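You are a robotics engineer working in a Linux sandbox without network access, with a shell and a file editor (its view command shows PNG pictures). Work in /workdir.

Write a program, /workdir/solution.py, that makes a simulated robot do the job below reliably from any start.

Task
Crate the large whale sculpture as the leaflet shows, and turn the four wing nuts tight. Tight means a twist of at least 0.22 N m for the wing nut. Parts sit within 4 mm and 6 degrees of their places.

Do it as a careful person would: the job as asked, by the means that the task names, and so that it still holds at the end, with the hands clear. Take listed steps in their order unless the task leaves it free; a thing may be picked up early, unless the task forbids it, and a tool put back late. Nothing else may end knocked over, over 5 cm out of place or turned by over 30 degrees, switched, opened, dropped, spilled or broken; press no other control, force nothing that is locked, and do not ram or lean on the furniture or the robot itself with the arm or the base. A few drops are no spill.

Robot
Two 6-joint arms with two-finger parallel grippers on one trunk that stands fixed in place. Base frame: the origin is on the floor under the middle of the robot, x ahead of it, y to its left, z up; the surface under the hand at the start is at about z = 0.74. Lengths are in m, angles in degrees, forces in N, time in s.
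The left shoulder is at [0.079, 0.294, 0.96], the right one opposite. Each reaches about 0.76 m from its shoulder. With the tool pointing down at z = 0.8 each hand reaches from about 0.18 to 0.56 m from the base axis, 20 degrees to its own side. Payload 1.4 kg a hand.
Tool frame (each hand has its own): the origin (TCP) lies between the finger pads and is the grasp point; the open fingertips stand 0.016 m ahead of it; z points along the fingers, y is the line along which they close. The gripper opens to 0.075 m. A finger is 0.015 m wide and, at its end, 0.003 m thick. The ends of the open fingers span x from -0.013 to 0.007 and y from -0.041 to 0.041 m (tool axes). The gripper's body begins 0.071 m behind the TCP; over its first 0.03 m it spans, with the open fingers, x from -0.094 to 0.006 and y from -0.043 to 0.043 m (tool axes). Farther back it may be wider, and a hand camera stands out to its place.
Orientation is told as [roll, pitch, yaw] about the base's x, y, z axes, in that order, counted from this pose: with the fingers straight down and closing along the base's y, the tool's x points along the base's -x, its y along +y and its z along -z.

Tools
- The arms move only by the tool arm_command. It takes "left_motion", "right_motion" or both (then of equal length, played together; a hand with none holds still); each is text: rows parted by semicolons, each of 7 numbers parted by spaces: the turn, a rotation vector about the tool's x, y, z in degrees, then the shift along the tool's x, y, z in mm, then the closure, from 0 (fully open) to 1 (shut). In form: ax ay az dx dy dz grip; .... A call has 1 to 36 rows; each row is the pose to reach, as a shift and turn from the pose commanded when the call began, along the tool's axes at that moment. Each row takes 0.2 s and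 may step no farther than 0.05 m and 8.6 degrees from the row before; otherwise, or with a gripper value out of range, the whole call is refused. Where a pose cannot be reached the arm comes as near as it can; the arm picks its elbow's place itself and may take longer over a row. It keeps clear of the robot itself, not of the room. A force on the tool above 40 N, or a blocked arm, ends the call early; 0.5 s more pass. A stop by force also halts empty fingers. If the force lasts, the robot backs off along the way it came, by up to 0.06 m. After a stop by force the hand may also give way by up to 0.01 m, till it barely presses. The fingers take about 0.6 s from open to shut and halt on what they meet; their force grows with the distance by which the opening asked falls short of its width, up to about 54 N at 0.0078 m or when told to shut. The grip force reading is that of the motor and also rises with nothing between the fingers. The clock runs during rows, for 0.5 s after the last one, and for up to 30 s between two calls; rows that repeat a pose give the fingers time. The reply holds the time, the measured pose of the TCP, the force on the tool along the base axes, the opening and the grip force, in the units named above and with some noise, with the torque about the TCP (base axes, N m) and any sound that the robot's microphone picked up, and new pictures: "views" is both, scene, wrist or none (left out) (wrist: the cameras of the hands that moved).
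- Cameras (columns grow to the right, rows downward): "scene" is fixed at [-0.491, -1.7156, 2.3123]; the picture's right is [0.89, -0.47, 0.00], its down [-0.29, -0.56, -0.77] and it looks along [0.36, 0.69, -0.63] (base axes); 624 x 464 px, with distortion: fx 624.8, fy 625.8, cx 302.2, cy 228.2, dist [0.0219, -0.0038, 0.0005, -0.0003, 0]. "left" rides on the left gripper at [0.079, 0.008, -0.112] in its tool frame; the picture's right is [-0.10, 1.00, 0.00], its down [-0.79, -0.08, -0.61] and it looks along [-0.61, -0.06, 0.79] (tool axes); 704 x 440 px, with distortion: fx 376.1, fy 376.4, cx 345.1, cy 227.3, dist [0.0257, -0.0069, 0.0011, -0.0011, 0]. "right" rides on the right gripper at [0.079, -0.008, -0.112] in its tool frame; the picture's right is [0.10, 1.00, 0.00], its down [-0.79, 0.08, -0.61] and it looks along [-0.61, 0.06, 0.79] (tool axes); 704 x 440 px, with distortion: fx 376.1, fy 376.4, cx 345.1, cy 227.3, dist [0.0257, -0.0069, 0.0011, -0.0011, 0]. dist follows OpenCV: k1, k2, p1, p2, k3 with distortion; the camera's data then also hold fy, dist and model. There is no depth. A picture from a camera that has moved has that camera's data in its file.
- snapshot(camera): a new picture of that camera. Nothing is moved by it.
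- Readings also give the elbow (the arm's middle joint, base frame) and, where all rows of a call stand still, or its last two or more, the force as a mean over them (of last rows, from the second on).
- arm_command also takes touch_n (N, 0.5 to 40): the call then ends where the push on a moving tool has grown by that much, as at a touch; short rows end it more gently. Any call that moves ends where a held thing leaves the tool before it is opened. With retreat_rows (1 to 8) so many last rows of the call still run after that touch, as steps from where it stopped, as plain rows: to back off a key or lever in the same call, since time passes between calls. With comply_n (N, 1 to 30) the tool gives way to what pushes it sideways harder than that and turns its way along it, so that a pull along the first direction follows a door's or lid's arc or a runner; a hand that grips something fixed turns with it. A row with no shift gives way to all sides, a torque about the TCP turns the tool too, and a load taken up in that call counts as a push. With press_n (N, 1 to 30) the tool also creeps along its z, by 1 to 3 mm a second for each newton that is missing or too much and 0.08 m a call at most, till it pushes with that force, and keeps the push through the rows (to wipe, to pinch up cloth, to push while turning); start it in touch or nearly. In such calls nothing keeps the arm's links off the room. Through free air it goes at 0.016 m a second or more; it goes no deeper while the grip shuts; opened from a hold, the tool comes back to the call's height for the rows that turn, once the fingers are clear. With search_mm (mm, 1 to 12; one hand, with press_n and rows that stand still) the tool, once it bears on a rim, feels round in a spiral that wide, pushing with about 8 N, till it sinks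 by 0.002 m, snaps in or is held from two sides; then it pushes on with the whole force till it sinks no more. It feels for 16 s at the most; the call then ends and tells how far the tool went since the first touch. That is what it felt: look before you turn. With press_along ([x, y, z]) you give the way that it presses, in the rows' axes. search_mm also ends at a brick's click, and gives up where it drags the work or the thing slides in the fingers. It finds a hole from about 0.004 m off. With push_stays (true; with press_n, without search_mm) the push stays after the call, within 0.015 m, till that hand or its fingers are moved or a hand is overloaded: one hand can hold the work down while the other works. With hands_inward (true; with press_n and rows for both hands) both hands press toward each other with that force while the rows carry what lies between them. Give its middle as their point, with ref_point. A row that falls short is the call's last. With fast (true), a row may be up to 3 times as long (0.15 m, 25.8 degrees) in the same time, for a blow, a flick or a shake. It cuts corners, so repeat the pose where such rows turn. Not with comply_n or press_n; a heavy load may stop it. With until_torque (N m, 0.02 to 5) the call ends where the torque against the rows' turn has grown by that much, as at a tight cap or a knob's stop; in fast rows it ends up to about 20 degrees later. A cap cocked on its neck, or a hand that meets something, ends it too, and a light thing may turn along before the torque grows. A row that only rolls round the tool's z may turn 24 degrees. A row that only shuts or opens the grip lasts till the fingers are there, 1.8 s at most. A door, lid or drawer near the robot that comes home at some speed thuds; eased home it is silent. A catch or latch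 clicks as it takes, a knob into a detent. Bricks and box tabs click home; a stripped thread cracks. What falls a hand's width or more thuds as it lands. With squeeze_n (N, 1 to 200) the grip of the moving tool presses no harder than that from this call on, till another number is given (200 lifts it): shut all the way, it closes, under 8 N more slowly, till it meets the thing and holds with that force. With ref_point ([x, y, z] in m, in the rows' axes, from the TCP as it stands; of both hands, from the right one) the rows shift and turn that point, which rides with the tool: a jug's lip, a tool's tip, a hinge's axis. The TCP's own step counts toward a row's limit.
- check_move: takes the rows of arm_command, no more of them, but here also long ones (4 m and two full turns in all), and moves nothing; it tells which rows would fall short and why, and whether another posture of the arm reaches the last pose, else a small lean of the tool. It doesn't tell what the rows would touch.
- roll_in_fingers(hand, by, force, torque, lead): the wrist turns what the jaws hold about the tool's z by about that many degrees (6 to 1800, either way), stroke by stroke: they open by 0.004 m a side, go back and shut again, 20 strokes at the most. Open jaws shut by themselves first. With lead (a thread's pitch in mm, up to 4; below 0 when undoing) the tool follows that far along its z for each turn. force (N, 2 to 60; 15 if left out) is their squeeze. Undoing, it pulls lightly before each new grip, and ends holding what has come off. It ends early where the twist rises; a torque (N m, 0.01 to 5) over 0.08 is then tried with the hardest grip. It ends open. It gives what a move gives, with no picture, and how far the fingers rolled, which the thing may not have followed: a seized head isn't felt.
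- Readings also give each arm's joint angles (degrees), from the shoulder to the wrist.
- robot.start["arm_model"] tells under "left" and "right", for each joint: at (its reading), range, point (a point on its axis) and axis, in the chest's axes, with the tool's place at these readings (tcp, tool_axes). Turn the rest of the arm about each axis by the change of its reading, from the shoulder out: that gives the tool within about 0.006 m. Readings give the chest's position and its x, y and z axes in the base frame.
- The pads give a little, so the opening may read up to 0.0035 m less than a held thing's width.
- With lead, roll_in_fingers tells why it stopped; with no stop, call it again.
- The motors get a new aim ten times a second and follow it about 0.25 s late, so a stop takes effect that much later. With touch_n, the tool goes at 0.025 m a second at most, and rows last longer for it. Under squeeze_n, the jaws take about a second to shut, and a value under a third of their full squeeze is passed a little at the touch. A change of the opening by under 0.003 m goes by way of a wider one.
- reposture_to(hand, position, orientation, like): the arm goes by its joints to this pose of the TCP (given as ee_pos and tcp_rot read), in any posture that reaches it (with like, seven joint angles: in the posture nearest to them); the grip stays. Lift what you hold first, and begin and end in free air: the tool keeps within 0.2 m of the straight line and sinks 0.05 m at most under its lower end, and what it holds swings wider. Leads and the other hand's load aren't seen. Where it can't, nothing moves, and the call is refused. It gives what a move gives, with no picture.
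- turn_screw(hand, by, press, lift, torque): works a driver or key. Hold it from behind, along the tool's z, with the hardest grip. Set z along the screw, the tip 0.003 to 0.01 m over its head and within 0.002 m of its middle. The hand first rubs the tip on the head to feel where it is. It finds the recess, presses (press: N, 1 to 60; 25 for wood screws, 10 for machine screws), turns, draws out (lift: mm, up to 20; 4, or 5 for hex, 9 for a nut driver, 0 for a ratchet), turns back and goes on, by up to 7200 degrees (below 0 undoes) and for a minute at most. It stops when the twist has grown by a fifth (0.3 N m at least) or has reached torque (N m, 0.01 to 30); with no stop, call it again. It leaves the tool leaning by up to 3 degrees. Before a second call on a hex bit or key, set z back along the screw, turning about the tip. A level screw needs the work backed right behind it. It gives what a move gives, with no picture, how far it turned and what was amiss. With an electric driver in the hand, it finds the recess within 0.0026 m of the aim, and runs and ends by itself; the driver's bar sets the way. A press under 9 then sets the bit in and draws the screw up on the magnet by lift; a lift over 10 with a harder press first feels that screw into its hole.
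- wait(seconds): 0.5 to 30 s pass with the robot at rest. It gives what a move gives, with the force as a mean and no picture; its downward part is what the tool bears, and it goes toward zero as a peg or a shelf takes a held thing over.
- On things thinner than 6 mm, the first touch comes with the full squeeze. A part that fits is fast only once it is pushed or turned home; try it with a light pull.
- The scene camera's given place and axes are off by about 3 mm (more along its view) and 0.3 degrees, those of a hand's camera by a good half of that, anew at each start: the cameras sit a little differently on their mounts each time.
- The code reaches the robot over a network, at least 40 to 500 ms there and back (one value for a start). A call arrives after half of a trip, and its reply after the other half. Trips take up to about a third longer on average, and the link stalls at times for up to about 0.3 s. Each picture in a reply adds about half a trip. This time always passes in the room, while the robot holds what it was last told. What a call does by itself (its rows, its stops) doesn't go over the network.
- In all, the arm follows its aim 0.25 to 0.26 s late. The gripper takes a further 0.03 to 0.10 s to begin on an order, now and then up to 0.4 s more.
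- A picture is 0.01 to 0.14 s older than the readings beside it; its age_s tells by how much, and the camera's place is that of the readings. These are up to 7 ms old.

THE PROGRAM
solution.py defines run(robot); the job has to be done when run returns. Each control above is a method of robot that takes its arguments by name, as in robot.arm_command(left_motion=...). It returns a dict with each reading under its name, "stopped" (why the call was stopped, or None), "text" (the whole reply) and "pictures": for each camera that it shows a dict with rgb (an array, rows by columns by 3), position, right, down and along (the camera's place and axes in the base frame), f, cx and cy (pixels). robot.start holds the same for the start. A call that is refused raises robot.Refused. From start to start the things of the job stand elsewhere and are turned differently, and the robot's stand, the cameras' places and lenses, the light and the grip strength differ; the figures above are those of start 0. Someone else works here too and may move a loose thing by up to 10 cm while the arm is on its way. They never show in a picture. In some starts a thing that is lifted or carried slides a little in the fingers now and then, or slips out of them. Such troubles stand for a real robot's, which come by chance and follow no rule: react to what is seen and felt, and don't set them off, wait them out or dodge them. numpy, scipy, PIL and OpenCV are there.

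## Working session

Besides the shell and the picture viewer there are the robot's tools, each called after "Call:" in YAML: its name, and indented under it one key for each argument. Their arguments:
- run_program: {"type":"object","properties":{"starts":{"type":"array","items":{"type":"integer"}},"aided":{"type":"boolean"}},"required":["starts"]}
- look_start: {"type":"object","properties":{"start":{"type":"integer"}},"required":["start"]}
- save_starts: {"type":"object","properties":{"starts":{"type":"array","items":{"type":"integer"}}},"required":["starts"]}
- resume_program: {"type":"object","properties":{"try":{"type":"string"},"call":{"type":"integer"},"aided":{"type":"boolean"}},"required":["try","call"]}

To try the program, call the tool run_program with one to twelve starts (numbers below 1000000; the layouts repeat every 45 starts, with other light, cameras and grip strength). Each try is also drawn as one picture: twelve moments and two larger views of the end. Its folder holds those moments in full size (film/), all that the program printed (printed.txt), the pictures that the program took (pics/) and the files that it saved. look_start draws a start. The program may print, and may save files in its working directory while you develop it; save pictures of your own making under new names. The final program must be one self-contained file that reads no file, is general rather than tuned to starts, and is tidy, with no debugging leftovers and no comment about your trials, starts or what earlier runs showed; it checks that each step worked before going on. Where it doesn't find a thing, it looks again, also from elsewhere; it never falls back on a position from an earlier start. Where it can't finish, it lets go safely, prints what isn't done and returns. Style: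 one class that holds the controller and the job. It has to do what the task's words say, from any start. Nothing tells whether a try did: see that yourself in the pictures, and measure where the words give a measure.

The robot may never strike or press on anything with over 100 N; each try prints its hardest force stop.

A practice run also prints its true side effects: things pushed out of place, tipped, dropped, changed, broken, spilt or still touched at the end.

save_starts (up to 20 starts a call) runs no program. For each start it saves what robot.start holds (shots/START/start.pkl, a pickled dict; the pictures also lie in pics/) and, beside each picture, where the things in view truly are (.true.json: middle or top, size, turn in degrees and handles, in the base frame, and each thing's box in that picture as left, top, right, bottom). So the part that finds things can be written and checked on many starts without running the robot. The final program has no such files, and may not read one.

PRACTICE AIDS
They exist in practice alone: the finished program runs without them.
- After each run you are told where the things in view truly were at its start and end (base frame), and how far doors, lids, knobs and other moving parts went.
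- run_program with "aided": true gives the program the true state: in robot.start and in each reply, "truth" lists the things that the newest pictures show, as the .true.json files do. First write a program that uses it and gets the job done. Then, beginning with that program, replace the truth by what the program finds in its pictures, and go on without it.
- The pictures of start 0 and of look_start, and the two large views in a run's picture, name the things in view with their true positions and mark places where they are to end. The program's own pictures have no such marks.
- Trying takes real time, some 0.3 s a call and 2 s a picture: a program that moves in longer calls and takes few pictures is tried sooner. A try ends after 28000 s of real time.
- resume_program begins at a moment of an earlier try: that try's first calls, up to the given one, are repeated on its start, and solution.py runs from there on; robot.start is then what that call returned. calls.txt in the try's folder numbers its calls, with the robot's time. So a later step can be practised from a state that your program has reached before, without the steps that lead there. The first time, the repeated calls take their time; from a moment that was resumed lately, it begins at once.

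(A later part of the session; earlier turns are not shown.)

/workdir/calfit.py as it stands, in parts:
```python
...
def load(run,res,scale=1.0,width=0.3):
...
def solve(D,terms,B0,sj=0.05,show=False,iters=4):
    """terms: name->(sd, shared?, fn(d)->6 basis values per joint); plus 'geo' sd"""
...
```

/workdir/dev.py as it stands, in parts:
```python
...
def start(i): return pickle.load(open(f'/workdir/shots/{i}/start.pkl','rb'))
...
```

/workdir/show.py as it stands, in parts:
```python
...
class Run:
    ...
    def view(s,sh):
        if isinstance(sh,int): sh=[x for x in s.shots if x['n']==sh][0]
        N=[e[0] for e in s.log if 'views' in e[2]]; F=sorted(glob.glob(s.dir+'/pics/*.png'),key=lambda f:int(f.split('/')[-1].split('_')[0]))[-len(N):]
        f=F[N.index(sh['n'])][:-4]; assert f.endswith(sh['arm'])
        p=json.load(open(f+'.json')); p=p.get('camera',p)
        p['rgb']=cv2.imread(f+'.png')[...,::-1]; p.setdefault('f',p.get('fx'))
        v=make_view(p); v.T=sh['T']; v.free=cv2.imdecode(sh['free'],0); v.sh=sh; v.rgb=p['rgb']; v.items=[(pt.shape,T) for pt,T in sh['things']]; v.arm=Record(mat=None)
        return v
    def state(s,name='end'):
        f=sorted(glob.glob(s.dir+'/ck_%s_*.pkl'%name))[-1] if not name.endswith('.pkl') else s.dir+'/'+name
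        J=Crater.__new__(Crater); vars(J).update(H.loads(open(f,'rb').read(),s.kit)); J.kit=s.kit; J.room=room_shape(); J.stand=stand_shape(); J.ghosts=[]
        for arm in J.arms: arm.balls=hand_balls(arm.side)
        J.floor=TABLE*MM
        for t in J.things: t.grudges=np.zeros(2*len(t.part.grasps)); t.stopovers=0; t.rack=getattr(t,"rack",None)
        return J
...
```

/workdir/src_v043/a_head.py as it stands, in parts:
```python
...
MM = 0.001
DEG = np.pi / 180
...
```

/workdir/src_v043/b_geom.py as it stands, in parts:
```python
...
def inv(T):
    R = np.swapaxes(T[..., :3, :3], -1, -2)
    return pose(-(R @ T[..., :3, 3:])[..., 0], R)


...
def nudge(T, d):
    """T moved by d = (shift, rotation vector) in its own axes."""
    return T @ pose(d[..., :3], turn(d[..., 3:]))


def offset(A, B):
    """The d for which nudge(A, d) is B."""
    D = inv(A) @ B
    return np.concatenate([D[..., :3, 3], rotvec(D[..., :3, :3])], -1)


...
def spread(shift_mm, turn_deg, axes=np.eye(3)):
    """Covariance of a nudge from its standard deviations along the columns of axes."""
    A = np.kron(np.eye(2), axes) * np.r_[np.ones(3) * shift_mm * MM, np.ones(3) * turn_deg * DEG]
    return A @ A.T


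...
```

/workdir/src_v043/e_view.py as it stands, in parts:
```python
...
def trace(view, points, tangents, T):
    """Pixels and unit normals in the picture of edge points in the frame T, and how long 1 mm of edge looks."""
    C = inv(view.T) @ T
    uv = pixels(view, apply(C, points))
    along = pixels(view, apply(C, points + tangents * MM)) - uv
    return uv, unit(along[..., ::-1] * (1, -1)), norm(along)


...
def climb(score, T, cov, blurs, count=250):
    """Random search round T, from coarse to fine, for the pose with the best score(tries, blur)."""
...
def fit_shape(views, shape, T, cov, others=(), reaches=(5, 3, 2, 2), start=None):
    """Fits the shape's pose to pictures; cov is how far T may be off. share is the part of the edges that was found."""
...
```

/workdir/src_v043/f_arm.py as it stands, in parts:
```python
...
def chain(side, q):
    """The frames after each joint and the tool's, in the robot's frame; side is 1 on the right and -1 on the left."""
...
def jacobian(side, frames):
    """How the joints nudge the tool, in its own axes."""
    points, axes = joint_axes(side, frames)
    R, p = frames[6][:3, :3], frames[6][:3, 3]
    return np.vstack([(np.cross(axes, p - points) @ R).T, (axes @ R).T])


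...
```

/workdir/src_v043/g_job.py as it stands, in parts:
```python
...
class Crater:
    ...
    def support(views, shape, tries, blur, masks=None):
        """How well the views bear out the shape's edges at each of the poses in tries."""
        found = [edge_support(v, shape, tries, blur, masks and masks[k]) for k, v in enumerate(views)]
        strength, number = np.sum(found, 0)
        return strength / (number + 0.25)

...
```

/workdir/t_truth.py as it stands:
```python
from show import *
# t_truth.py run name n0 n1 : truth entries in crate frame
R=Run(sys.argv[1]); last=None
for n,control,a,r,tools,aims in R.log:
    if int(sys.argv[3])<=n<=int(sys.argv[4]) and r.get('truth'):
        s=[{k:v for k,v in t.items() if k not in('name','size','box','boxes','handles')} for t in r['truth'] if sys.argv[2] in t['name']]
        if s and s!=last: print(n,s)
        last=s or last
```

View /workdir/tmp/a.png

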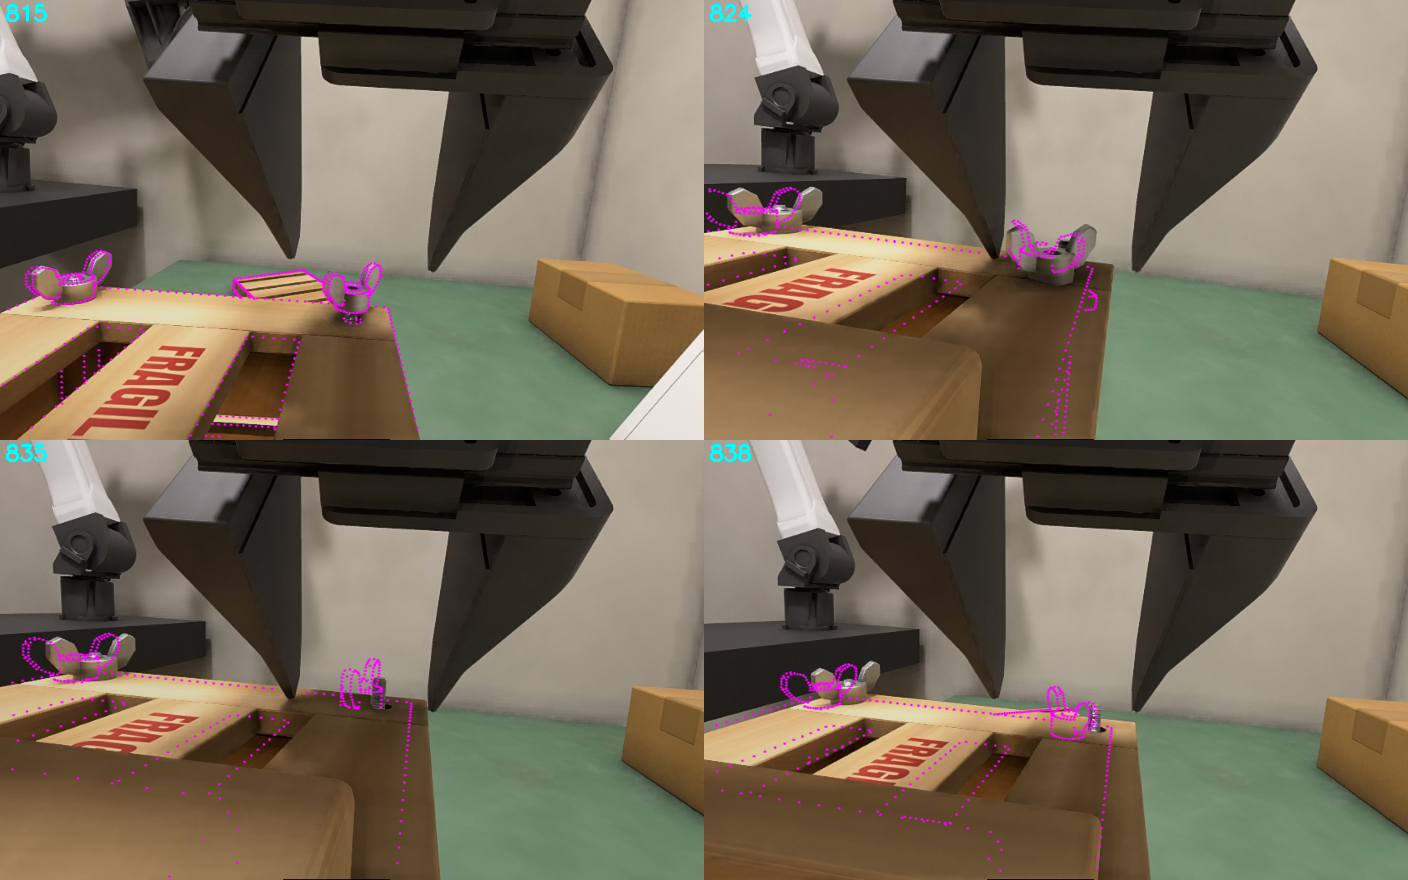

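```bash
cd /workdir && cat > q.py <<'E'
from show import *
R=Run('043_start171'); J=R.state([f.split('/')[-1] for f in sorted(glob.glob(R.dir+'/ck_*'),key=os.path.getmtime)][-1])
for n in (815,824,835,838):
    v=R.view(n); lid=[T for pt,T in v.sh['things'] if pt.name=='lid'][0]; shape=R.kit.lid.shape
    e=[e for e in R.log if e[0]==n][0]; q=np.radians(np.delete(e[3]['right_joint angles'],2))
    best=None
    rng=np.random.default_rng(0)
    for k in range(30):
        s=nudge(lid,rng.standard_normal(6)*np.r_[np.full(3,8*MM),np.full(3,0.7*DEG)]) if k else lid
        cov=spread(12,2.5)
        st=climb(lambda tries,blur:Crater.support([v],shape,tries,blur),s,spread(5,1),(8,4,2,1))[0]
        f=fit_shape([v],shape,lid,cov,[],(5,3,2,2),st)
        if best is None or f.share*f.seen>best.share*best.seen: best=f
    # true camera
    cam=lid@inv(best.T)@v.T
    tool=e[4][1]; mount=inv(tool)@v.T
    d=offset(tool,cam@inv(mount))
    print(n,np.round(q/DEG,1),'share %.2f seen %d'%(best.share,best.seen),'world shift',np.round((cam@inv(mount))[:3,3]/MM-tool[:3,3]/MM,1),'rot',np.round(tool[:3,:3]@d[3:]/DEG,1),'joints',np.round(np.linalg.solve(jacobian(1,chain(1,q)),d)/DEG,1))
E
python q.py; python - <<'E'
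import pickle,glob
d=pickle.load(open(sorted(glob.glob('/workdir/shots/*/start.pkl'))[0],'rb'))
print([(j['range']) for j in (d['arm_model']['right']['joints'] if isinstance(d['arm_model']['right'],dict) and 'joints' in d['arm_model']['right'] else d['arm_model']['right'])])
E
```

```text
815 [ 15.2  48.8  55.4  61.2  47.  -59.1] share 0.73 seen 168 world shift [-0.3 -8.9  0.9] rot [ 2.3 -0.2  0.2] joints [-1.6 -1.7  3.6 -1.9 -2.4 -1.3]
824 [ 17.   65.1  31.3  75.9  43.6 -70. ] share 0.73 seen 149 world shift [-8.7 -4.7 -1.5] rot [ 0.4 -0.  -0. ] joints [-0.3 -7.4 14.8 -7.3 -0.4 -0.2]
835 [ 16.9  63.5  34.6  76.2  43.7 -69.9] share 0.81 seen 153 world shift [-6.4 -4.9 -0.7] rot [ 0.4  0.  -0.1] joints [-0.4 -4.9  9.6 -4.6 -0.4 -0.3]
838 [ 14.4  62.9  31.4  82.2  43.4 -73.4] share 0.83 seen 187 world shift [-11.3  -4.7  -2.6] rot [ 0.3  0.1 -0. ] joints [-0.2 -8.9 17.7 -8.7 -0.3 -0.2]Traceback (most recent call last):
  File "<stdin>", line 3, in <module>
TypeError: string indices must be integers, not 'str'
```

```bash
cd /workdir && cat > q.py <<'E'
from show import *
import re
rows=[]
for d in sorted(glob.glob('runs/04[013]_start*')):
    name=d.split('/')[-1]
    try: R=Run(name)
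    except Exception as ex: continue
    Q={e[0]:e[3] for e in R.log}
    for l in open(d+'/trace.txt'):
        m=re.match(r'\[(\d+) \d+\]   track (\w+) (lid|base) (ok|NO) share ([\d.]+) seen (\d+) sur (\d+) \[(.*)\]',l)
        if m and int(m[6])>80:
            q=np.delete(Q[int(m[1])][m[2]+'_joint angles'],2)
            if q[2]<46 or q[3]>74: rows.append((q[2],name[4:],m[1],m[2],m[3],m[4],m[5],m[7],np.round(q).astype(int).tolist(),np.round([float(x) for x in m[8].split()][:3],1).tolist()))
rows.sort()
seen=set()
for r in rows:
    k=(r[1],round(r[0]/2),r[3])
    if k in seen: continue
    seen.add(k)
    if r[0]<46 or r[5]=='NO': print(*r)
E
python q.py | head -70
```

```text
30.5 start169 151 left base ok 0.91 10 [-8, 73, 30, 64, 61, -93] [2.4, -0.0, 0.2]
31.3 start171 824 right lid NO 0.36 9 [17, 65, 31, 76, 44, -70] [0.0, 0.0, 0.0]
31.8 start160 867 right lid ok 0.80 7 [18, 65, 32, 61, 51, -54] [0.5, -1.0, 0.3]
32.4 start179 756 left lid ok 0.87 7 [12, 62, 32, 70, 40, -70] [0.1, -0.3, 0.3]
33.0 start118 29 right base ok 0.95 2 [17, 73, 33, 72, 126, 91] [1.2, -1.8, 0.6]
33.1 start160 820 right lid ok 0.70 4 [18, 64, 33, 60, 50, -54] [0.4, -0.4, 0.5]
33.1 start179 196 right base ok 0.94 7 [16, 70, 33, 41, 74, -22] [1.7, 0.1, 0.8]
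34.1 start114 521 right lid ok 0.89 8 [16, 60, 34, 81, 45, -82] [0.5, -0.4, 0.1]
34.1 start119 440 right lid ok 0.93 2 [-29, 66, 34, 69, 85, -103] [2.2, 0.4, 0.6]
34.2 start147 387 right base ok 0.92 2 [47, 58, 34, 71, 103, 48] [-0.5, -0.2, -0.0]
34.3 start125 568 left base ok 0.95 7 [13, 65, 34, 58, 45, -61] [2.0, -0.7, 1.1]
34.3 start132 677 right base ok 1.00 2 [14, 75, 34, 72, 64, 89] [0.6, 0.0, 0.0]
34.6 start171 835 right lid NO 0.35 7 [17, 64, 35, 76, 44, -70] [0.0, 0.0, 0.0]
34.6 start205 185 right base ok 0.95 1 [2, 53, 35, 73, 92, 2] [0.3, 0.5, 0.4]
34.9 start127 436 right base ok 0.95 3 [64, 60, 35, 76, 106, 61] [1.0, -0.7, 1.1]
35.0 start160 261 right base ok 0.91 16 [41, 61, 35, 78, 98, 40] [-1.2, 2.3, 0.2]
35.4 start115 267 right base ok 0.95 5 [41, 63, 35, 75, 99, 39] [0.9, 0.5, -0.1]
35.6 start118 555 right lid ok 0.85 3 [24, 62, 36, 68, 46, -68] [0.4, 0.0, -0.1]
35.6 start125 947 left base ok 0.91 5 [13, 64, 36, 58, 45, -60] [2.6, 0.2, 0.4]
35.9 start125 274 right base ok 0.91 3 [43, 60, 36, 77, 94, 45] [-0.4, 1.0, 0.0]
35.9 start127 259 right base ok 0.95 0 [56, 60, 36, 78, 100, 54] [-0.1, 0.0, 0.2]
36.1 start162 268 right base ok 0.91 0 [52, 57, 36, 73, 104, 50] [-0.2, -0.1, 0.1]
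36.2 start130 357 right base ok 0.90 0 [60, 58, 36, 72, 111, 56] [-0.1, 0.2, -0.0]
36.2 start147 627 right lid ok 0.75 8 [18, 62, 36, 62, 49, -60] [0.8, -0.1, -0.7]
36.2 start205 849 right lid ok 0.74 19 [18, 62, 36, 62, 49, -52] [-1.3, -2.1, -0.1]
36.8 start129 221 right base ok 0.93 2 [52, 57, 37, 76, 97, 56] [0.5, 1.1, -0.1]
37.0 start133 467 right lid ok 0.93 1 [-14, 63, 37, 67, 125, 75] [0.3, -2.0, -0.2]
37.1 start118 568 right lid ok 0.87 4 [24, 61, 37, 67, 47, -68] [0.9, 0.1, 0.1]
37.2 start205 878 right lid ok 0.75 7 [18, 62, 37, 58, 52, -54] [1.1, -0.4, -0.0]
37.3 start160 993 right lid ok 0.83 4 [18, 62, 37, 57, 52, -54] [0.8, -0.6, -0.0]
37.4 start121 434 right lid ok 0.97 1 [-33, 60, 37, 78, 102, 74] [0.9, 0.5, -0.0]
37.4 start133 603 left lid ok 0.82 10 [26, 57, 37, 56, 88, -2] [-1.3, -1.3, -0.6]
37.4 start147 606 right lid ok 0.66 19 [18, 61, 37, 62, 49, -60] [1.3, -1.6, -0.3]
37.4 start162 617 right lid ok 0.71 11 [-6, 59, 37, 83, 46, -89] [-0.4, -0.2, 0.7]
37.5 start125 622 right lid ok 0.85 14 [34, 53, 38, 69, 129, 65] [-0.1, 1.0, -0.1]
37.6 start119 251 right base ok 0.92 1 [44, 58, 38, 78, 97, 41] [-0.1, 0.5, -0.0]
37.6 start122 628 left lid ok 0.83 1 [43, 62, 38, 68, 138, 71] [-0.3, -0.5, 0.3]
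37.6 start165 58 left base ok 0.89 4 [15, 77, 38, 22, 51, -52] [0.9, 1.4, -0.2]
37.7 start125 103 left base ok 0.95 1 [2, 61, 38, 70, 84, -36] [1.5, 0.3, -0.2]
37.8 start130 239 right base ok 0.96 1 [48, 58, 38, 78, 95, 46] [-0.5, 0.5, 0.0]
38.0 start115 802 right lid ok 0.73 2 [18, 62, 38, 58, 51, -54] [0.9, -0.1, 0.1]
38.2 start127 210 right base ok 0.93 2 [13, 59, 38, 80, 87, -35] [0.9, 0.5, 0.1]
38.2 start172 362 right base ok 0.96 1 [63, 61, 38, 73, 106, 60] [0.4, -0.5, 0.8]
38.4 start114 229 left base ok 0.92 1 [30, 55, 38, 57, 51, -55] [0.4, -0.4, 0.4]
38.5 start117 20 right base ok 0.96 1 [24, 49, 38, 72, 90, 0] [0.3, 1.4, 0.3]
38.8 start215 259 right base ok 0.89 2 [43, 58, 39, 75, 94, 44] [-0.2, 1.4, -0.4]
38.9 start179 227 left base ok 0.94 0 [12, 59, 39, 61, 30, -66] [0.5, 0.3, -0.3]
39.0 start118 583 right lid ok 0.82 10 [24, 61, 39, 66, 46, -68] [0.2, 0.1, -0.8]
39.0 start121 76 right base ok 0.84 1 [20, 76, 39, 21, 57, -52] [0.3, -0.0, 0.2]
39.0 start122 612 left lid ok 0.85 5 [43, 62, 39, 67, 138, 71] [-0.2, 1.0, 0.0]
39.2 start120 589 right lid ok 0.93 6 [19, 44, 39, 72, 95, 10] [-0.8, 1.1, -0.2]
39.2 start131 46 right base ok 0.95 0 [10, 57, 39, 77, 80, -52] [-0.3, 0.1, 0.1]
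39.5 start118 70 left base ok 0.93 2 [-8, 64, 40, 70, 44, -77] [-0.8, -0.2, -2.0]
39.5 start162 431 right base ok 0.86 1 [52, 69, 40, 50, 112, 48] [0.2, -0.2, 0.0]
39.8 start122 442 right lid ok 0.97 1 [-29, 59, 40, 80, 84, -101] [0.2, -2.5, -0.9]
39.9 start132 684 right base ok 1.00 2 [16, 73, 40, 66, 64, 92] [0.7, 0.2, 0.4]
40.0 start120 58 left base ok 0.73 2 [16, 76, 40, 20, 51, -51] [0.0, 1.1, 0.2]
40.0 start171 317 right base ok 0.97 4 [39, 61, 40, 75, 94, 41] [0.9, 1.7, -0.2]
40.1 start147 660 right lid ok 0.69 21 [20, 60, 40, 61, 48, -60] [-1.3, -2.5, -1.1]
40.4 start114 528 right lid ok 0.85 2 [34, 46, 40, 76, 106, 41] [0.5, -0.6, 0.2]
40.4 start115 831 left base ok 0.84 5 [19, 69, 40, 40, 48, -45] [-2.3, -0.7, 0.1]
40.4 start116 426 right lid ok 0.95 0 [-26, 62, 40, 76, 79, -72] [-0.6, -0.6, 0.6]
40.6 start124 24 left base ok 0.98 1 [10, 48, 41, 71, 90, 0] [-0.1, 0.6, -2.1]
40.6 start134 22 right base ok 0.96 6 [10, 48, 41, 71, 90, 0] [1.8, -1.9, -0.0]
40.6 start160 566 right lid ok 0.84 11 [-8, 59, 41, 76, 46, -81] [-0.9, -0.3, 0.6]
40.6 start160 701 left base ok 0.94 6 [67, 64, 41, 74, 107, -97] [2.3, 3.9, 0.0]
40.6 start169 661 right lid ok 0.75 4 [7, 61, 41, 52, 43, -58] [-0.7, 0.2, 0.1]
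40.7 start173 55 left base ok 0.99 21 [24, 48, 41, 71, 90, 0] [1.9, 1.6, -8.5]
40.8 start170 181 left base ok 0.99 2 [22, 58, 41, 69, 91, 3] [-0.7, -1.3, 0.9]
40.9 start130 550 right lid ok 0.86 2 [4, 52, 41, 80, 91, -4] [-0.2, 0.3, 0.6]
```

```bash
cd /workdir && grep -v "settle\|  track\|search\|detect" runs/043_start173/trace.txt | awk '{n=substr($1,2)+0} n>=192 && n<=330' | cut -c1-210 | head -70; python t_truth.py 043_start173 "pallet" 0 400 | cut -c1-200 | head -20
```

```text
      (205.8 -78.9 -26.8|0.1 0.0 -133.8) share 0.89 merit 141 lead 69 
      (295.1 -138.4 -18.2|-83.9 -21.9 3.9) share 0.79 merit 44 lead 1
[196 579] bottom [-0.6  0.5  1.9] [0.3 0.2 0. ] F [1. 0. 2.] w 42.4
[200 584] left [ 0.3  1.9 -0.7] [ 3.2  0.4 57.2] F [ 0.  0. -1.] w 51.1
[200 584] MOVE post (-105.8 -223.2 -25.8|0.2 -0.0 94.3) r18/18:0.5 pinch [ 0.  0. 65.] to (63.0 -118.0 -4.8|0.0 0.0 90.0)
[207 603] grip w 27.3
[213 613] peck [-0.6  3.1 11.5] [-0.6  3.2 11.4] F [-3. -0. -1.] w 27.3
[219 622] peck [ 0.1  1.1 -8.9] [ 0.1  1.1 -9. ] F [ 1. -0.  1.] w 27.3
[220 628] bottom [ 0.5 -0.6  0.7] [-0.3  0.   0. ] F [-2.  0.  2.] w 27.3
[224 634] left [ 0.7  0.3 -0.1] [-0.1  0.1 57.3] F [ 1.  0. -0.] w 35.6
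[224 634] MOVE post (166.4 30.0 -26.5|-0.2 -0.2 60.8) r54/54:1.8 pinch [ 0.  0. 83.] to (63.0 118.0 -4.8|0.0 0.0 180.0)
[234 655] grip w 27.2
[240 669] peck [-2.2  3.1 14.7] [-2.2  3.  14.4] F [-2. -0. -1.] w 27.1
[246 678] peck [ 2.2 -0.  -2.7] [ 2.2  0.1 -2.7] F [-2. -0. -0.] w 27.1
[247 684] bottom [ 0.3 -0.6  1.8] [-0.3 -0.4  0. ] F [-3. -1.  1.] w 27.1
[251 690] left [0.6 0.1 0.2] [-0.1 -0.1 57.3] F [ 1.  0. -1.] w 35.3
[251 690] MOVE post (205.8 -78.9 -26.8|0.1 0.0 -133.8) r48/48:0.3 pinch [ 0.   0.  47.5] to (-63.0 118.0 -4.8|0.0 0.0 -90.0)
[257 702] grip w 27.3
[264 718] peck [ 0.   2.8 14. ] [ 0.   2.9 14.1] F [-0. -1.  0.] w 27.3
[270 727] peck [  1.4  -1.2 -10.7] [  1.4  -1.3 -10.2] F [1. 1. 1.] w 27.2
[271 733] bottom [-54.4   2.6  85.6] [ 1.3 15.9  5.3] F [-8. -4. 24.] w 27.2
[272 734] STOPPED arm_command stopped in row 1 (right hand): the force on the tool passed its limit at 40 N (the readings are from after the stop); the commanded pose is now the measured one
[275 738] left [0.3 0.2 0.3] [-0.  -0.4 57.3] F [ 0.  0. -1.] w 35.9
[275 738] TROUBLE LookupError('no hand can bring a post to its place') advance
[279 752] TROUBLE RuntimeError('the right arm was stopped on its way: it fell short') scan
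[281 755] TROUBLE RuntimeError('the right arm was stopped on its way: it fell short') scan
[282 757] STOPPED arm_command stopped in row 5 (right hand): the arm was blocked; the commanded pose is now the measured one
[282 757] TROUBLE RuntimeError('the right arm was stopped on its way: stopped in row 5 (right hand): the arm was blocked; the commanded pose is now the measured one') scan
[284 760] TROUBLE RuntimeError('the right arm was stopped on its way: it fell short') scan
[286 763] TROUBLE RuntimeError('the right arm was stopped on its way: it fell short') scan
[288 766] TROUBLE RuntimeError('the right arm was stopped on its way: it fell short') scan
[290 769] TROUBLE RuntimeError('the right arm was stopped on its way: it fell short') scan
[292 772] TROUBLE RuntimeError('the right arm was stopped on its way: it fell short') scan
[293 776] end cpu 231 wall 1534
```

```bash
cd /workdir && cat src/i_carry.py
```

```text
    # ------------------------------------------------------------ picking up

    def loosen(self, thing, cov):
        """Widens the filter's doubt about a thing that may have moved."""
        self.P[thing.at:thing.at + 6, thing.at:thing.at + 6] += cov

    def slipping(self, thing, shift_mm, turn_deg):
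        """The covariance of a held thing's sliding between the pads, which is mostly downward."""
        down = self.tool(thing.arm)[2, :3]
        axes = turn(EY * np.arctan2(down[0], down[2]))
        A = adjoint(inv(thing.T) @ pose(apply(thing.T, thing.pinch)))
        return A @ spread(np.array([0.4, 0.1, 1]) * shift_mm, np.array([0.1, 1, 0.1]) * turn_deg, axes) @ A.T

    def look(self, arm, thing):
        """Takes a picture and corrects the filter by the base and by what is seated near the thing."""
        view = self.picture(arm)
        self.track(view, self.base)
        marks = [t for t in self.things if t.seat and among(t.part, (self.kit.post, self.kit.lid)) and t is not thing]
        for mark in sorted(marks, key=lambda t: norm(t.T[:3, 3] - self.where(thing)[:3, 3]))[:2]:
            self.track(view, mark)
        return view

    def masks_for(self, views, thing):
        """Brings the views' places up to date, and gives the part of each in which the thing may show."""
        for view in views:
            view.T = self.tool(view.arm) @ view.arm.mount
        return [view.free & 1 - self.cover(view, thing) for view in views]

    def search(self, views, thing, cov, guesses=(), likely=None):
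        """Searches the views widely for a thing, round where it is thought to be and round other guesses; likely is a pose
        that stands unless another is clearly better. The filter follows the outcome; tells whether that is a sure find."""
        shape, others, fits = thing.part.shape, self.scenery(thing), []
        masks = self.masks_for(views, thing)

        def fit_near(T, cov, searches):
            starts = [climb(lambda tries, blur: self.support(views, shape, tries, blur, masks), T, cov * size, blurs)[0]
                      for size, blurs in searches]
            found = [fit_shape(views, shape, T, cov, others, (3, 2, 2), start) for start in [T, *starts]]
            for fit in found:
                step = offset(T, fit.T)
                fit.merit = fit.share * fit.seen / (fit.seen + 10) - 0.005 * step @ np.linalg.solve(cov, step)
            return found

        if likely is not None:
            snug = spread(thing.part.snug[:3], thing.part.snug[3:])
            favourite = max(fit_near(likely, snug, [(1, (2, 1))]), key=lambda fit: fit.merit)
            favourite.merit += 0.1
            fits.append(favourite)
        cov = cov + spread(0.3, 0.1)
        for T in [self.where(thing), *guesses] if not fits or favourite.merit < 0.95 else ():
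            fits += [fit for fit in fit_near(T, cov, ((0.2, (4, 2, 1)), (1, (8, 4, 2, 1)), (1, (4, 2, 1))))
                     if gaps_to(others, apply(fit.T, shape.edges[::2, :3]), 0.0, 1 * MM).min() > -2.2 * MM]
        best = max(fits, key=lambda fit: fit.merit, default=Record(share=0.0))
        self.note(views[0].arm, "search %s" % ["%.2f/%.0f" % (f.share, f.seen) for f in fits[:1] + [best] if f.share], np.zeros(0))
        favoured = likely is not None and best is favourite
        if best.share < (0.52 if favoured else 0.6) or best.seen < 10:
            return False
        self.reset(thing, inv(self.tool(thing.arm)) @ best.T if thing.arm else best.T, snug if favoured else cov, thing.arm)
        return favoured or self.agree([self.track(view, thing, start=self.where(thing)) for view in views])

    @staticmethod
    def agree(fits):
        """Whether some view has found the thing and none that shows it well has failed to."""
        return any(fit.found for fit in fits) and all(fit.share > 0.68 or fit.seen < 25 for fit in fits)

    def check_bench(self, view, but):
        """Marks the loose things that ought to be in the view and are not."""
        for thing in self.things:
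            if len(thing.part.grasps) and thing is not but and not thing.seat and not thing.arm:
                if norm(thing.T[:3, 3] - view.T[:3, 3]) < 0.35:
                    fit = self.track(view, thing)
                    thing.lost = not fit.found if fit.found or fit.seen > 40 and fit.share < 0.4 else thing.lost

    def is_gone(self, view, thing):
        """Tracks a loose thing, and tells whether the view shows that it is no longer there."""
        fit = self.track(view, thing)
        bare = self.colours(view)["mat"][cells(view, project(view, apply(thing.T, thing.part.shape.core)))].mean() > 0.1
        rough_fit = thing.part is self.kit.whale and fit.share > 0.4 and not bare
        return not fit.found and not rough_fit and fit.seen > 12

    def approach(self, arm, goal, width):
        """The readings from which to come to a grasp: back along the fingers, and higher if that is not yet in the open."""
        rises = np.arange(0, 31, 5) * MM
        postures = self.readings_for(arm, shifted(goal @ pose(EZ * -STANDOFF), np.outer(rises, EZ)))
        gaps = self.clearance(arm, postures, width, self.obstacles(), beside=PARKED)
        usable = np.cumprod(np.isfinite(strain(postures, 0)) & (gaps > gaps[0] - 2 * MM) | (rises == 0))
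        return postures[(usable * (1 + np.minimum(gaps, 10 * MM) - 0.05 * rises)).argmax()]

    def withdraw(self, arm, goal):
        """Leaves a grasp that came to nothing by the way that led to it."""
        self.slide(arm, goal @ pose(EZ * -STANDOFF), 10 * MM)
        self.follow(arm, self.approach(arm, goal, arm.width), 10 * MM)

    def pick(self, move):
        """Comes to the thing in two looks, grips it and lifts it."""
        arm, thing, part = move.arm, move.thing, move.thing.part
        first = thing.T
        self.make_room(arm, self.readings_for(arm, np.array([shifted(first @ move.reach, EZ * up) for up in (0, move.lift)])))
        near = first @ move.reach @ pose(EZ * -STANDOFF)
        far = self.readings_for(arm, shifted(near @ pose(np.outer((-0.05, -0.025, 0), EZ)), EZ * 0.04))
        for q in far[np.isfinite(strain(far)) & (self.clearance(arm, far, OPEN, self.obstacles()) > 15 * MM)][:1]:
            self.travel(arm, q, OPEN)
            view = self.look(arm, thing)
            self.loosen(thing, self.resting(thing.T, 1, 1))
            thing.lost = self.is_gone(view, thing)
            self.check_bench(view, thing)
            if any(t.lost and norm(t.T[:3, 3] - first[:3, 3]) < 0.2 for t in self.things):
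                raise RuntimeError("something near the " + part.name + " has moved")
        self.travel(arm, self.approach(arm, thing.T @ move.reach, move.opening), move.opening)
        view = self.look(arm, thing)
        self.loosen(thing, self.resting(thing.T, 0.3, 0.3))
        thing.lost = self.is_gone(view, thing)
        if thing.lost:
            raise RuntimeError("the " + part.name + " is not where it was")
        goal = thing.T @ move.reach
        self.settle(arm, goal @ pose(EZ * -STANDOFF), 2.5 * MM, tries=1)
        if self.slide(arm, goal, 10 * MM) not in (None, FELL_SHORT) or self.settle(arm, goal, 0.8 * MM, tries=2) > 5 * MM:
            self.withdraw(arm, goal)
            thing.lost = True
            raise RuntimeError("the hand met something on its way to the " + part.name)
        seen = inv(self.tool(arm)) @ thing.T
        self.set_opening(arm, 0.0)
        if arm.width < 0.75 * part.widths[move.grasp] - 2 * MM:
            self.set_opening(arm, move.opening)
            self.withdraw(arm, goal)
            thing.lost = True
            raise RuntimeError("the fingers did not get hold of the " + part.name)
        self.claim(arm, thing, move.grasp)
        self.slide(arm, shifted(self.tool(arm), EZ * move.lift), 12 * MM)
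        if arm.width > thing.width + 2 * MM:
            self.reset(thing, seen, spread(1.5, 5), arm)
            raise RuntimeError("the " + part.name + " sits askew in the fingers")
        self.check_hold(arm, 1.0, 2.0)

    def claim(self, arm, thing, k):
        """The shut fingers are taken to have squared the thing between them, save a nut, which they hold by its round hub."""
        part, seen = thing.part, inv(self.tool(arm)) @ self.where(thing)
        thing.grasp, thing.pinch, thing.width, planned = part.grasps[k], part.pinches[k], part.widths[k], inv(part.grasps[k])
        by_hub = part is self.kit.nut and 10 * MM < thing.width < 20 * MM
        shift = (apply(seen, thing.pinch) - apply(planned, thing.pinch)) * (1, 0, 1)
        askew = rotvec(seen[:3, :3] @ planned[:3, :3].T)
        yaw = np.clip(askew @ planned[:3, 2], -20 * DEG, 20 * DEG) * by_hub
        held = shifted(swung(planned, askew * EY, apply(planned, thing.pinch)), shift) @ about(2, yaw)
        thing.seat, thing.rack, arm.held = None, None, thing
        self.reset(thing, held, spread(0.4, np.array([0.6, 0.6, 8 if by_hub else 0.6])), arm)
        self.loosen(thing, self.slipping(thing, 0.8, 1.0))

    def hand_over(self, giver, meeting, k):
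        """Holds the thing out at the meeting pose, where the other hand takes it by its grasp k."""
        taker, thing = self.other(giver), giver.held
        grasp, width = thing.part.grasps[k], thing.part.widths[k]
        self.park(taker)
        self.travel(giver, self.readings_for(giver, self.tool_for(giver, meeting)))
        self.check_hold(giver, 1.5, 3.0)
        self.travel(taker, self.readings_for(taker, self.where(thing) @ grasp @ pose(EZ * -1.5 * STANDOFF)), width + 1.3 * PLAY)
        for back in (0.7 * STANDOFF, 0):
            self.check_hold(giver, 0.3, 0.5, [giver, taker])
            self.slide(taker, self.where(thing) @ grasp @ pose(EZ * -back), 8 * MM)
        self.settle(taker, self.where(thing) @ grasp, 1 * MM, tries=2)
        self.set_opening(taker, 0.0)
        if not 0.75 * width - 2 * MM < taker.width < width + 2 * MM:
            self.set_opening(taker, width + 2 * PLAY)
            self.back_off(taker)
            raise RuntimeError("the " + taker.name + " hand did not get hold of the " + thing.part.name)
        giver.held = None
        self.claim(taker, thing, k)
        self.set_opening(giver, giver.width + 1.2 * PLAY)
        self.back_off(giver, 1.5 * STANDOFF)
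        self.check_hold(taker, 1.5, 3.0, [giver, taker])

    def feel_hold(self, arm):
        """Fingers that have shut altogether have lost their thing."""
        if arm.held and arm.width < 1.3 * MM:
            thing = self.drop_claim(arm)
            thing.lost = True
            raise RuntimeError("the " + thing.part.name + " has slipped out of the fingers")

    def check_hold(self, arm, shift_mm, turn_deg, cameras=None):
        """Makes sure that the arm still holds its thing, and sees how it now sits in the fingers."""
        thing, views = arm.held, [self.look(camera, arm.held) for camera in cameras or [arm]]
        self.feel_hold(arm)
        self.loosen(thing, self.slipping(thing, shift_mm, turn_deg))
        return self.agree([self.track(view, thing) for view in views]) or self.search(views, thing, self.slipping(thing, 4, 8))

    def drop_claim(self, arm):
        """The thing that the arm held is taken to stay where it is now."""
        thing, T = arm.held, self.where(arm.held)
        arm.held = None
        self.reset(thing, T, spread(1.0, 1.0))
        return thing

    # ------------------------------------------------------------ putting down

    @staticmethod
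    def tool_for(arm, T):
        """The tool's pose that puts the held thing at T."""
        return T @ inv(arm.held.T)

    def post_helper(self, arm, T, tools):
        """Brings the other hand's camera to where it sees the held thing at T from the side, clear of these tool poses.
        Gives the arms whose cameras then show the thing."""
        helper, part, beside = self.other(arm), arm.held.part, self.readings_for(arm, tools)
        points = apply(T, part.shape.middle + (part.shape.half + 2 * MM) * CUBE)
        points[:, 2] = np.clip(points[:, 2], points[:, 2].min() + 6 * MM, points[:, 2].min() + 30 * MM)
        own = unit(points.mean(0) - apply(tools[-1], arm.mount[:3, 3]))

        def slant(sights):
            end_on = (sights @ T[:3, 0]) ** 2 * self.is_slat(part)
            return 1.5 * (sights @ own) ** 2 + 3 * (sights[:, 2] + 0.55) ** 2 + 2.5 * end_on

        goal = None if part is self.kit.nut else self.vantage(helper, points, (0.2, 0.25, 0.31, 0.38, 0.46), slant, beside)
        if goal is not None:
            with suppress(RuntimeError):
                if norm(goal - helper.q) > 0:
                    self.travel(helper, goal, 0.0)
                return [helper, arm]
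        self.make_room(arm, beside)
        return [arm]

    def is_slat(self, part):
        return among(part, (self.kit.long, self.kit.short))

    def true_seat(self, seat):
        """A slat's place is between the grooves of its two posts, as they stand."""
        if not self.is_slat(seat.part):
            return seat.T
        ends = []
        for sign in (-1, 1):
            end = apply(seat.T, EX * sign * seat.part.shape.half[0])
            post = min(self.of_kind(self.kit.post), key=lambda t: norm(t.T[:2, 3] - end[:2]))
            grooves = apply(post.T, np.array([(x, y, z) for x, y in ((11, 0), (0, 11)) for z in (0, 95)]) * MM)
            ends.append(min(grooves, key=lambda p: norm(p - (*end[:2], POST_TOP * MM))))
        along = ends[1] - ends[0]
        return pose((*np.mean(ends, 0)[:2], seat.T[2, 3]), turn(EZ * np.arctan2(along[1], along[0])))

    def bear(self, arm, poses, points, forces):
        """Takes the held thing through poses, one a row, while it bears with forces on these points of each row."""
        tools = self.tool_for(arm, poses)
        torques = np.cross(points - tools[:, None, :3, 3], forces)
        if self.drive(arm, self.readings_for(arm, tools), push=np.c_[forces.sum(1), torques.sum(1)]):
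            raise RuntimeError("the " + arm.name + " arm was stopped with the " + arm.held.part.name)

    def bear_down(self, arm, poses, forces):
        self.bear(arm, poses, apply(poses, arm.held.part.shape.middle)[:, None], np.outer(forces, -EZ)[:, None])

    def misses(self, thing, seat, way):
        """Where the two ends of a held thing's foot are, relative to their places in the mouth of its seat."""
        ends = np.outer((-1, 1), EX) * (seat.part.shape.half[0] if seat.part is not self.kit.nut else 3 * MM)
        return apply(inv(self.in_mouth(self.true_seat(seat), seat, 0, 0)) @ self.where(thing) @ inv(way), ends) - ends

    def lift_out(self, arm, seat, way):
        self.slide(arm, shifted(self.tool(arm), EZ * max(8 * MM - self.misses(arm.held, seat, way)[:, 2].min(), 0)), 6 * MM)

    def dip_rows(self, seat, end, corner):
        """The poses in which a part goes into its seat by this lower corner first, and the points and forces with which it bears."""
        sx, sy = corner
        keys = np.cumsum(DIP[:, 0])
        rows = np.stack([np.interp(np.arange(keys[-1] + 1), keys, column) for column in DIP[:, 1:].T], 1)
        heights, gaps, short, share = np.maximum(rows[:, :2] * MM, -seat.rise), rows[:, 2:4] * MM, rows[:, 4] * MM, rows[:, 5]
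        corners = seat.part.shape.half * [(sx, sy, 0), (-sx, sy, 0)]
        length = norm(corners[0] - corners[1])
        T = (about(2, sx * sy * np.diff(gaps)[:, 0] / length) @ about(1, sx * np.diff(heights)[:, 0] / length)
             @ about(0, -sy * ROLL * share + end.lean * (1 - share)))
        T = shifted(T, corners[0] + np.c_[-sx * short, -sy * gaps[:, 0], heights[:, 0]] - apply(T, corners[0]))
        mouth = self.in_mouth(self.true_seat(seat), seat, 0, 0)
        forces = np.insert(rows[:, 6:], 3, 0, 1).reshape(-1, 2, 3) * (sx, sy, -1) @ mouth[:3, :3].T
        return mouth @ T @ end.way, apply(mouth @ T, corners), forces

    def dip_corners(self, arm, seat, end):
        """The corners by which the arm can bring its part into the seat, the handiest first."""
        corners, costs = [(sx, sy) for sx in (1, -1) for sy in (1, -1) if sy * end.lean <= 0], []
        for corner in corners:
            poses, points, _ = self.dip_rows(seat, end, corner)
            postures = self.readings_for(arm, self.tool_for(arm, poses[:-3:3]))
            gap = self.clearance(arm, postures, arm.width, self.obstacles(), beside=PARKED).min()
            lever = norm(points[0, 0] - apply(poses[0], arm.held.pinch))
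            costs.append(strain(postures, -90).max() + max(6 - gap / MM, 0) / 3 + 5 * lever)
        return [corners[k] for k in np.argsort(costs) if costs[k] < min(costs) + 1.5]

    def dip(self, arm, seat, end, cameras, corners):
        """Feeds a flat part into its seat. The joints stick and slip by more than its play, so it is tipped, set in by one
        corner and pushed against the seat's walls, and only then righted."""
        thing, depth = arm.held, min(0.66 * seat.rise, 6 * MM)
        for attempt in range(6):
            poses, points, forces = self.dip_rows(seat, end, corners[attempt % len(corners)])
            if attempt:
                self.lift_out(arm, seat, end.way)
                self.slide(arm, self.tool_for(arm, shifted(poses[0], EZ * 4 * MM)), 8 * MM)
                self.check_hold(arm, 0.5, 1.0, cameras)
            levers = norm((points - apply(poses, thing.pinch)[:, None]) * (1, 1, 0))
            forces[..., 2] *= np.minimum(1, 0.09 / levers)
            self.bear(arm, poses, points, forces)
            felt = self.misses(thing, seat, end.way)
            self.note(arm, "felt", felt)
            self.check_hold(arm, 0.5, 1.0, cameras)
            miss = self.misses(thing, seat, end.way)
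            self.note(arm, "dip %s" % (corners[attempt % len(corners)],), miss)
            wedged = seat.part is self.kit.cradle and (felt + miss)[:, 2].max() < -1.6 * MM
            if (wedged or (miss[:, 2] < -depth).all()) and (np.abs(miss[:, :2]) < 3.5 * MM).all():
                return
        raise RuntimeError("the " + thing.part.name + " does not go into its place")

    def peck(self, arm, seat, way, cameras):
        """Sets a part lightly on its rods, again and again and round about the aim, till it goes on."""
        thing, lead, mouth, nut = arm.held, np.zeros(3), self.in_mouth(seat.T, seat, 0, 0), seat.part is self.kit.nut
        shares, sunk = np.array([0, 0, 0.2, 0.4, 0.6, 0.75, 0.9, 1, 1]), -2 * MM
        for attempt in range(25):
            miss = self.misses(thing, seat, way)
            self.note(arm, "peck", miss)
            centred = np.abs(miss[:, :2]).max() < (5 if nut else 3) * MM - 0.3 * miss[:, 2].max()
            if attempt and centred and (miss[:, 2] < sunk).all() and (not nut or self.is_caught(arm)):
                return
            if attempt and nut:
                sunk = np.clip(miss[:, 2].mean() - 3.3 * MM, sunk, 0.5 * MM)
            miss = self.misses(thing, seat, way)
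            if not attempt or np.abs(miss[:, :2]).max() > 7 * MM:
                if attempt:
                    self.lift_out(arm, seat, way)
                self.slide(arm, self.tool_for(arm, shifted(mouth @ way, EZ * 5 * MM)), 6 * MM)
                self.check_hold(arm, 0.15, 0.15, cameras)
                miss = self.misses(thing, seat, way)
            aside = turn(EZ * 2.4 * attempt) @ EX * 0.3 * MM * np.sqrt(max(attempt - 2, 0) % 14)
            poses = mouth @ pose(aside + lead + np.outer(4 - 7 * shares, EZ) * MM) @ way
            poses[0] = shifted(self.where(thing), EZ * max(3 * MM - miss[:, 2].min(), 0))
            self.bear_down(arm, poses, np.clip(2.5 * shares - 1.5, 0, 1) * 3)
            if self.misses(thing, seat, way)[:, 2].mean() < -1.5 * MM or attempt % 3 == 2:
                self.check_hold(arm, 0.5, 1.0, cameras)
            astray = np.clip(self.misses(thing, seat, way).mean(0) - aside, -2.5 * MM, 2.5 * MM)
            lead = np.clip(lead - 0.35 * astray * (1, 1, 0), -3 * MM, 3 * MM)
        raise RuntimeError("the " + thing.part.name + " does not go into its place")

    def is_caught(self, arm):
        """Whether the held thing has gone on a rod: the arm then cannot swing it aside."""
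        before = self.where(arm.held)[:3, 3]
        swing = np.eye(6)[0] * 14 * MM / norm((before - self.frames(arm)[0][:3, 3])[:2])
        swing *= (1, -1)[self.clearance(arm, arm.q + np.outer((1, -1), swing), arm.width, self.obstacles()).argmax()]
        self.drive(arm, arm.q + np.outer((0, 0.3, 0.6, 1, 1), swing), push=np.r_[-1.0 * EZ, 0, 0, 0])
        self.note(arm, "swing", (self.where(arm.held)[:3, 3] - before)[None])
        return norm((self.where(arm.held)[:3, 3] - before)[:2]) < 4.5 * MM

    def note(self, *arguments):
        pass

    def let_go(self, arm, play=0.7 * PLAY):
        """Opens the fingers a little and draws them back."""
        self.set_opening(arm, arm.held.width + play)
        self.drop_claim(arm)
        self.back_off(arm)

    def back_off(self, arm, far=STANDOFF):
        path = self.line(arm, self.tool(arm) @ pose(EZ * -far))
        self.follow(arm, path, 10 * MM)
        self.arrive(arm, path[-1])

    def put_in(self, arm, seat, end):
        """Carries the held thing to its seat and lets it go there."""
        thing, middle = arm.held, seat.part.shape.middle
        way = end.way @ about(2, yaw_of(thing.grasp @ thing.T) * (seat.part is self.kit.nut))
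        corners = self.dip_corners(arm, seat, end) if self.is_slat(seat.part) or seat.part is self.kit.cradle else None
        above = shifted(self.dip_rows(seat, end, corners[0])[0][0], EZ * 6 * MM) if corners else shifted(seat.T @ way, EZ * (seat.rise + 12 * MM))
        hover, low = self.tool_for(arm, above), self.tool_for(arm, self.in_mouth(seat.T, seat, end.drop - seat.rise, end.lean) @ way)
        self.travel(arm, self.readings_for(arm, hover))
        tipped = [self.tool_for(arm, self.dip_rows(seat, end, corner)[0][1]) for corner in corners or ()]
        tools = np.array([low, low @ pose(EZ * -STANDOFF), *tipped, hover])
        cameras = self.post_helper(arm, shifted(seat.T @ way, EZ * seat.rise), tools)
        self.check_hold(arm, 1.5, 3.0, cameras)
        if seat.part is self.kit.whale:
            self.slide(arm, self.tool_for(arm, shifted(seat.T, EZ * 6 * MM)), 6 * MM)
            self.check_hold(arm, 0.3, 0.5, cameras)
        elif corners:
            self.dip(arm, seat, end, cameras, corners)
        else:
            self.peck(arm, seat, way, cameras)
        top = (apply(self.where(thing), middle) - apply(seat.T, middle))[2]
        heights = np.r_[np.linspace(top, end.drop, 2 + int(abs(top - end.drop) / (5 * MM)))[1:], [end.drop] * 4]
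        poses = np.array([self.in_mouth(self.true_seat(seat), seat, height - seat.rise, end.lean) @ way for height in heights])
        self.bear_down(arm, poses, np.r_[np.zeros(len(heights) - 4), 1.5, 3, 3, 0] * (end.drop == 0))
        self.note(arm, "bottom", offset(poses[-1], self.where(thing)).reshape(2, 3) * [[1], [MM / DEG]])
        if seat.part is self.kit.nut:
            return self.start_thread(arm, seat, way)
        self.let_go(arm)
        self.confirm(thing, seat, cameras)
        for _ in range(5):
            if self.is_stuck(thing, seat):
                self.confirm(thing, seat, [self.tamp(thing, seat)])

    def confirm(self, thing, seat, cameras):
        """Sees where a thing that was let go has come to rest, and counts its seat as filled if that is the place."""
        shape, slat = thing.part.shape, self.is_slat(thing.part)
        most = 18 if slat else 5 if thing.part is self.kit.cradle else 0
        heights = np.arange(0, apply(thing.T, shape.middle)[2] - apply(seat.T, shape.middle)[2] + 5 * MM, 2.5 * MM)
        pitches = pose(shape.middle) @ about(1, np.arange(-most, most + 1) * DEG) @ pose(-shape.middle)
        for other in self.of_kind(self.kit.post) if slat else ():
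            self.loosen(other, spread(0.3, 0.5))
        for other in [None, *self.arms]:
            if other and not self.look_at(other, apply(seat.T, shape.middle + shape.half * CUBE), (0.25, 0.32, 0.4)):
                continue
            views = [self.look(camera, thing) for camera in ([other] if other else cameras)]
            place = self.true_seat(seat)
            hung = shifted(place @ pitches, np.outer(np.r_[0, heights], EZ)[:, None]).reshape(-1, 4, 4)
            hung = hung[varied(hung, -self.support(views, shape, hung, 2, self.masks_for(views, thing)), 3)]
            thing.lost = not self.search(views, thing, spread(2.0, 3.0), hung, place)
            self.note(cameras[-1], "left", np.array([apply(thing.T, shape.middle) - apply(place, shape.middle), thing.T[2, :3] * MM / DEG]))
            if not thing.lost and self.sits(thing, seat):
                self.reset(thing, thing.T, spread(0.3, 0.3))
                thing.seat, seat.thing = seat, thing
                return
            if other and self.is_stuck(thing, seat):
                return

    def is_stuck(self, thing, seat):
        """Whether the thing is a slat that is in the grooves of its seat, but not down."""
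        astray = apply(inv(seat.T) @ thing.T, thing.part.shape.middle)[:2]
        return self.is_slat(thing.part) and not thing.lost and not thing.seat and norm(astray) < 6 * MM and abs(thing.T[2, 1]) < 0.2

    def tamp(self, thing, seat):
        """Presses with shut fingertips on the higher end of a stuck slat; gives the arm that did it."""
        shape = thing.part.shape
        points = apply(thing.T, shape.middle + (shape.half - (30 * MM, shape.half[1], 4.5 * MM)) * CUBE)
        top = points[points[:, 2].argmax()]
        depth = np.clip(top[2] - seat.T[2, 3] - 39.5 * MM, 0, 25 * MM)
        turns = np.array([tool_turn(heading, tilt, yaw) for heading in range(-90, 91, 15) for tilt in range(5, 46, 10)
                          for yaw in range(-120, 121, 30)])
        tips = apply(pose(R=turns), np.array([(x, y, 16) for x in (6.5, -5) for y in (3, -3)]) * MM)
        weights = np.exp(-tips[..., 2:] / (1.5 * MM))
        tools = pose(top - EZ * depth - (tips * weights).sum(1) / weights.sum(1), turns)
        table = self.make_table(thing, np.repeat([0, 1], len(tools)), np.tile(tools, (1, 2, 1, 1)), PLAY, depth + 14 * MM, 0.0, 4)
        cost, column, _ = self.cheapest([table])
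        if not np.isfinite(cost):
            raise RuntimeError("no hand can press the stuck slat down")
        arm, goal = self.arms[column // len(tools)], table.tools[0, column]
        above = shifted(goal, EZ * (depth + 14 * MM))
        self.travel(arm, self.readings_for(arm, above), 0.0)
        self.look(arm, thing)
        self.settle(arm, above, 1 * MM, tries=2)
        poses = shifted(goal, np.outer(np.r_[np.linspace(depth + 10 * MM, 0, 8), 0, 0, 0], EZ))
        self.drive(arm, self.readings_for(arm, poses), push=np.outer(np.r_[np.zeros(8), 2, 4, 4], np.r_[-EZ, 0, 0, 0]))
        self.note(arm, "tamp", np.array([top, (self.tool(arm) - goal)[:3, 3]]))
        self.slide(arm, above)
        return arm

    def sits(self, thing, seat):
        """Whether the thing is at the seat's place, in any of its poses that look alike."""
        part, T = thing.part, thing.T
        turned = min(norm(offset(seat.T @ twin, T)[3:]) for twin in part.twins)
        return norm(apply(T, part.shape.middle) - apply(seat.T, part.shape.middle)) < 3.2 * MM and turned < seat.slant

    def can_reach(self, arm, tool):
        q = self.readings_for(arm, tool)
        return np.isfinite(strain(q, -2)) and self.clearance(arm, q, arm.width, self.obstacles(), beside=PARKED) > -2 * MM

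    def put_down(self, arm, spot=None):
        """Leaves the held thing on the bench: at this spot, if the way that it sits in the fingers allows that."""
        thing = arm.held
        if spot is None or not self.can_reach(arm, self.tool_for(arm, spot)):
            spot = self.spot_for(arm)
        self.travel(arm, self.readings_for(arm, self.tool_for(arm, shifted(spot, EZ * 18 * MM))))
        self.check_hold(arm, 1.5, 3.0)
        self.bear_down(arm, shifted(spot, np.outer((14, 9, 5, 2, 0, 0, 0, 0, 0), EZ) * MM), (0, 0, 0, 0, 0.5, 1.5, 2, 2, 0.5))
        self.note(arm, "down", offset(spot, self.where(thing)).reshape(2, 3) * [[1], [MM / DEG]])
        self.let_go(arm, PLAY * (2 if self.clearance(arm, arm.q, thing.width + 2 * PLAY, self.obstacles()) > 1 * MM else 1))
        self.reset(thing, pose((*thing.T[:2, 3], spot[2, 3]), spot[:3, :3]), self.resting(spot, 2, 2))
        thing.lost = self.is_gone(self.look(arm, thing), thing)
        thing.stopovers += 1

    def carry(self, move):
        """Makes a move; if it fails, its grasp and those like it are less welcome from then on."""
        arm, grasps = move.arm, move.thing.part.grasps
        try:
            self.pick(move)
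            if move.meeting is not None:
                self.hand_over(arm, move.meeting, move.second)
                arm = self.other(arm)
            if move.seat:
                self.put_in(arm, move.seat, move.end)
            else:
                self.put_down(arm, move.spot)
        except RuntimeError:
            apart = norm(offset(grasps[move.grasp], grasps) / np.repeat([0.03, 25 * DEG], 3))
            move.thing.grudges.reshape(2, -1)[int(move.arm is self.right)] += 4 * np.exp(-apart ** 2)
            raise
```

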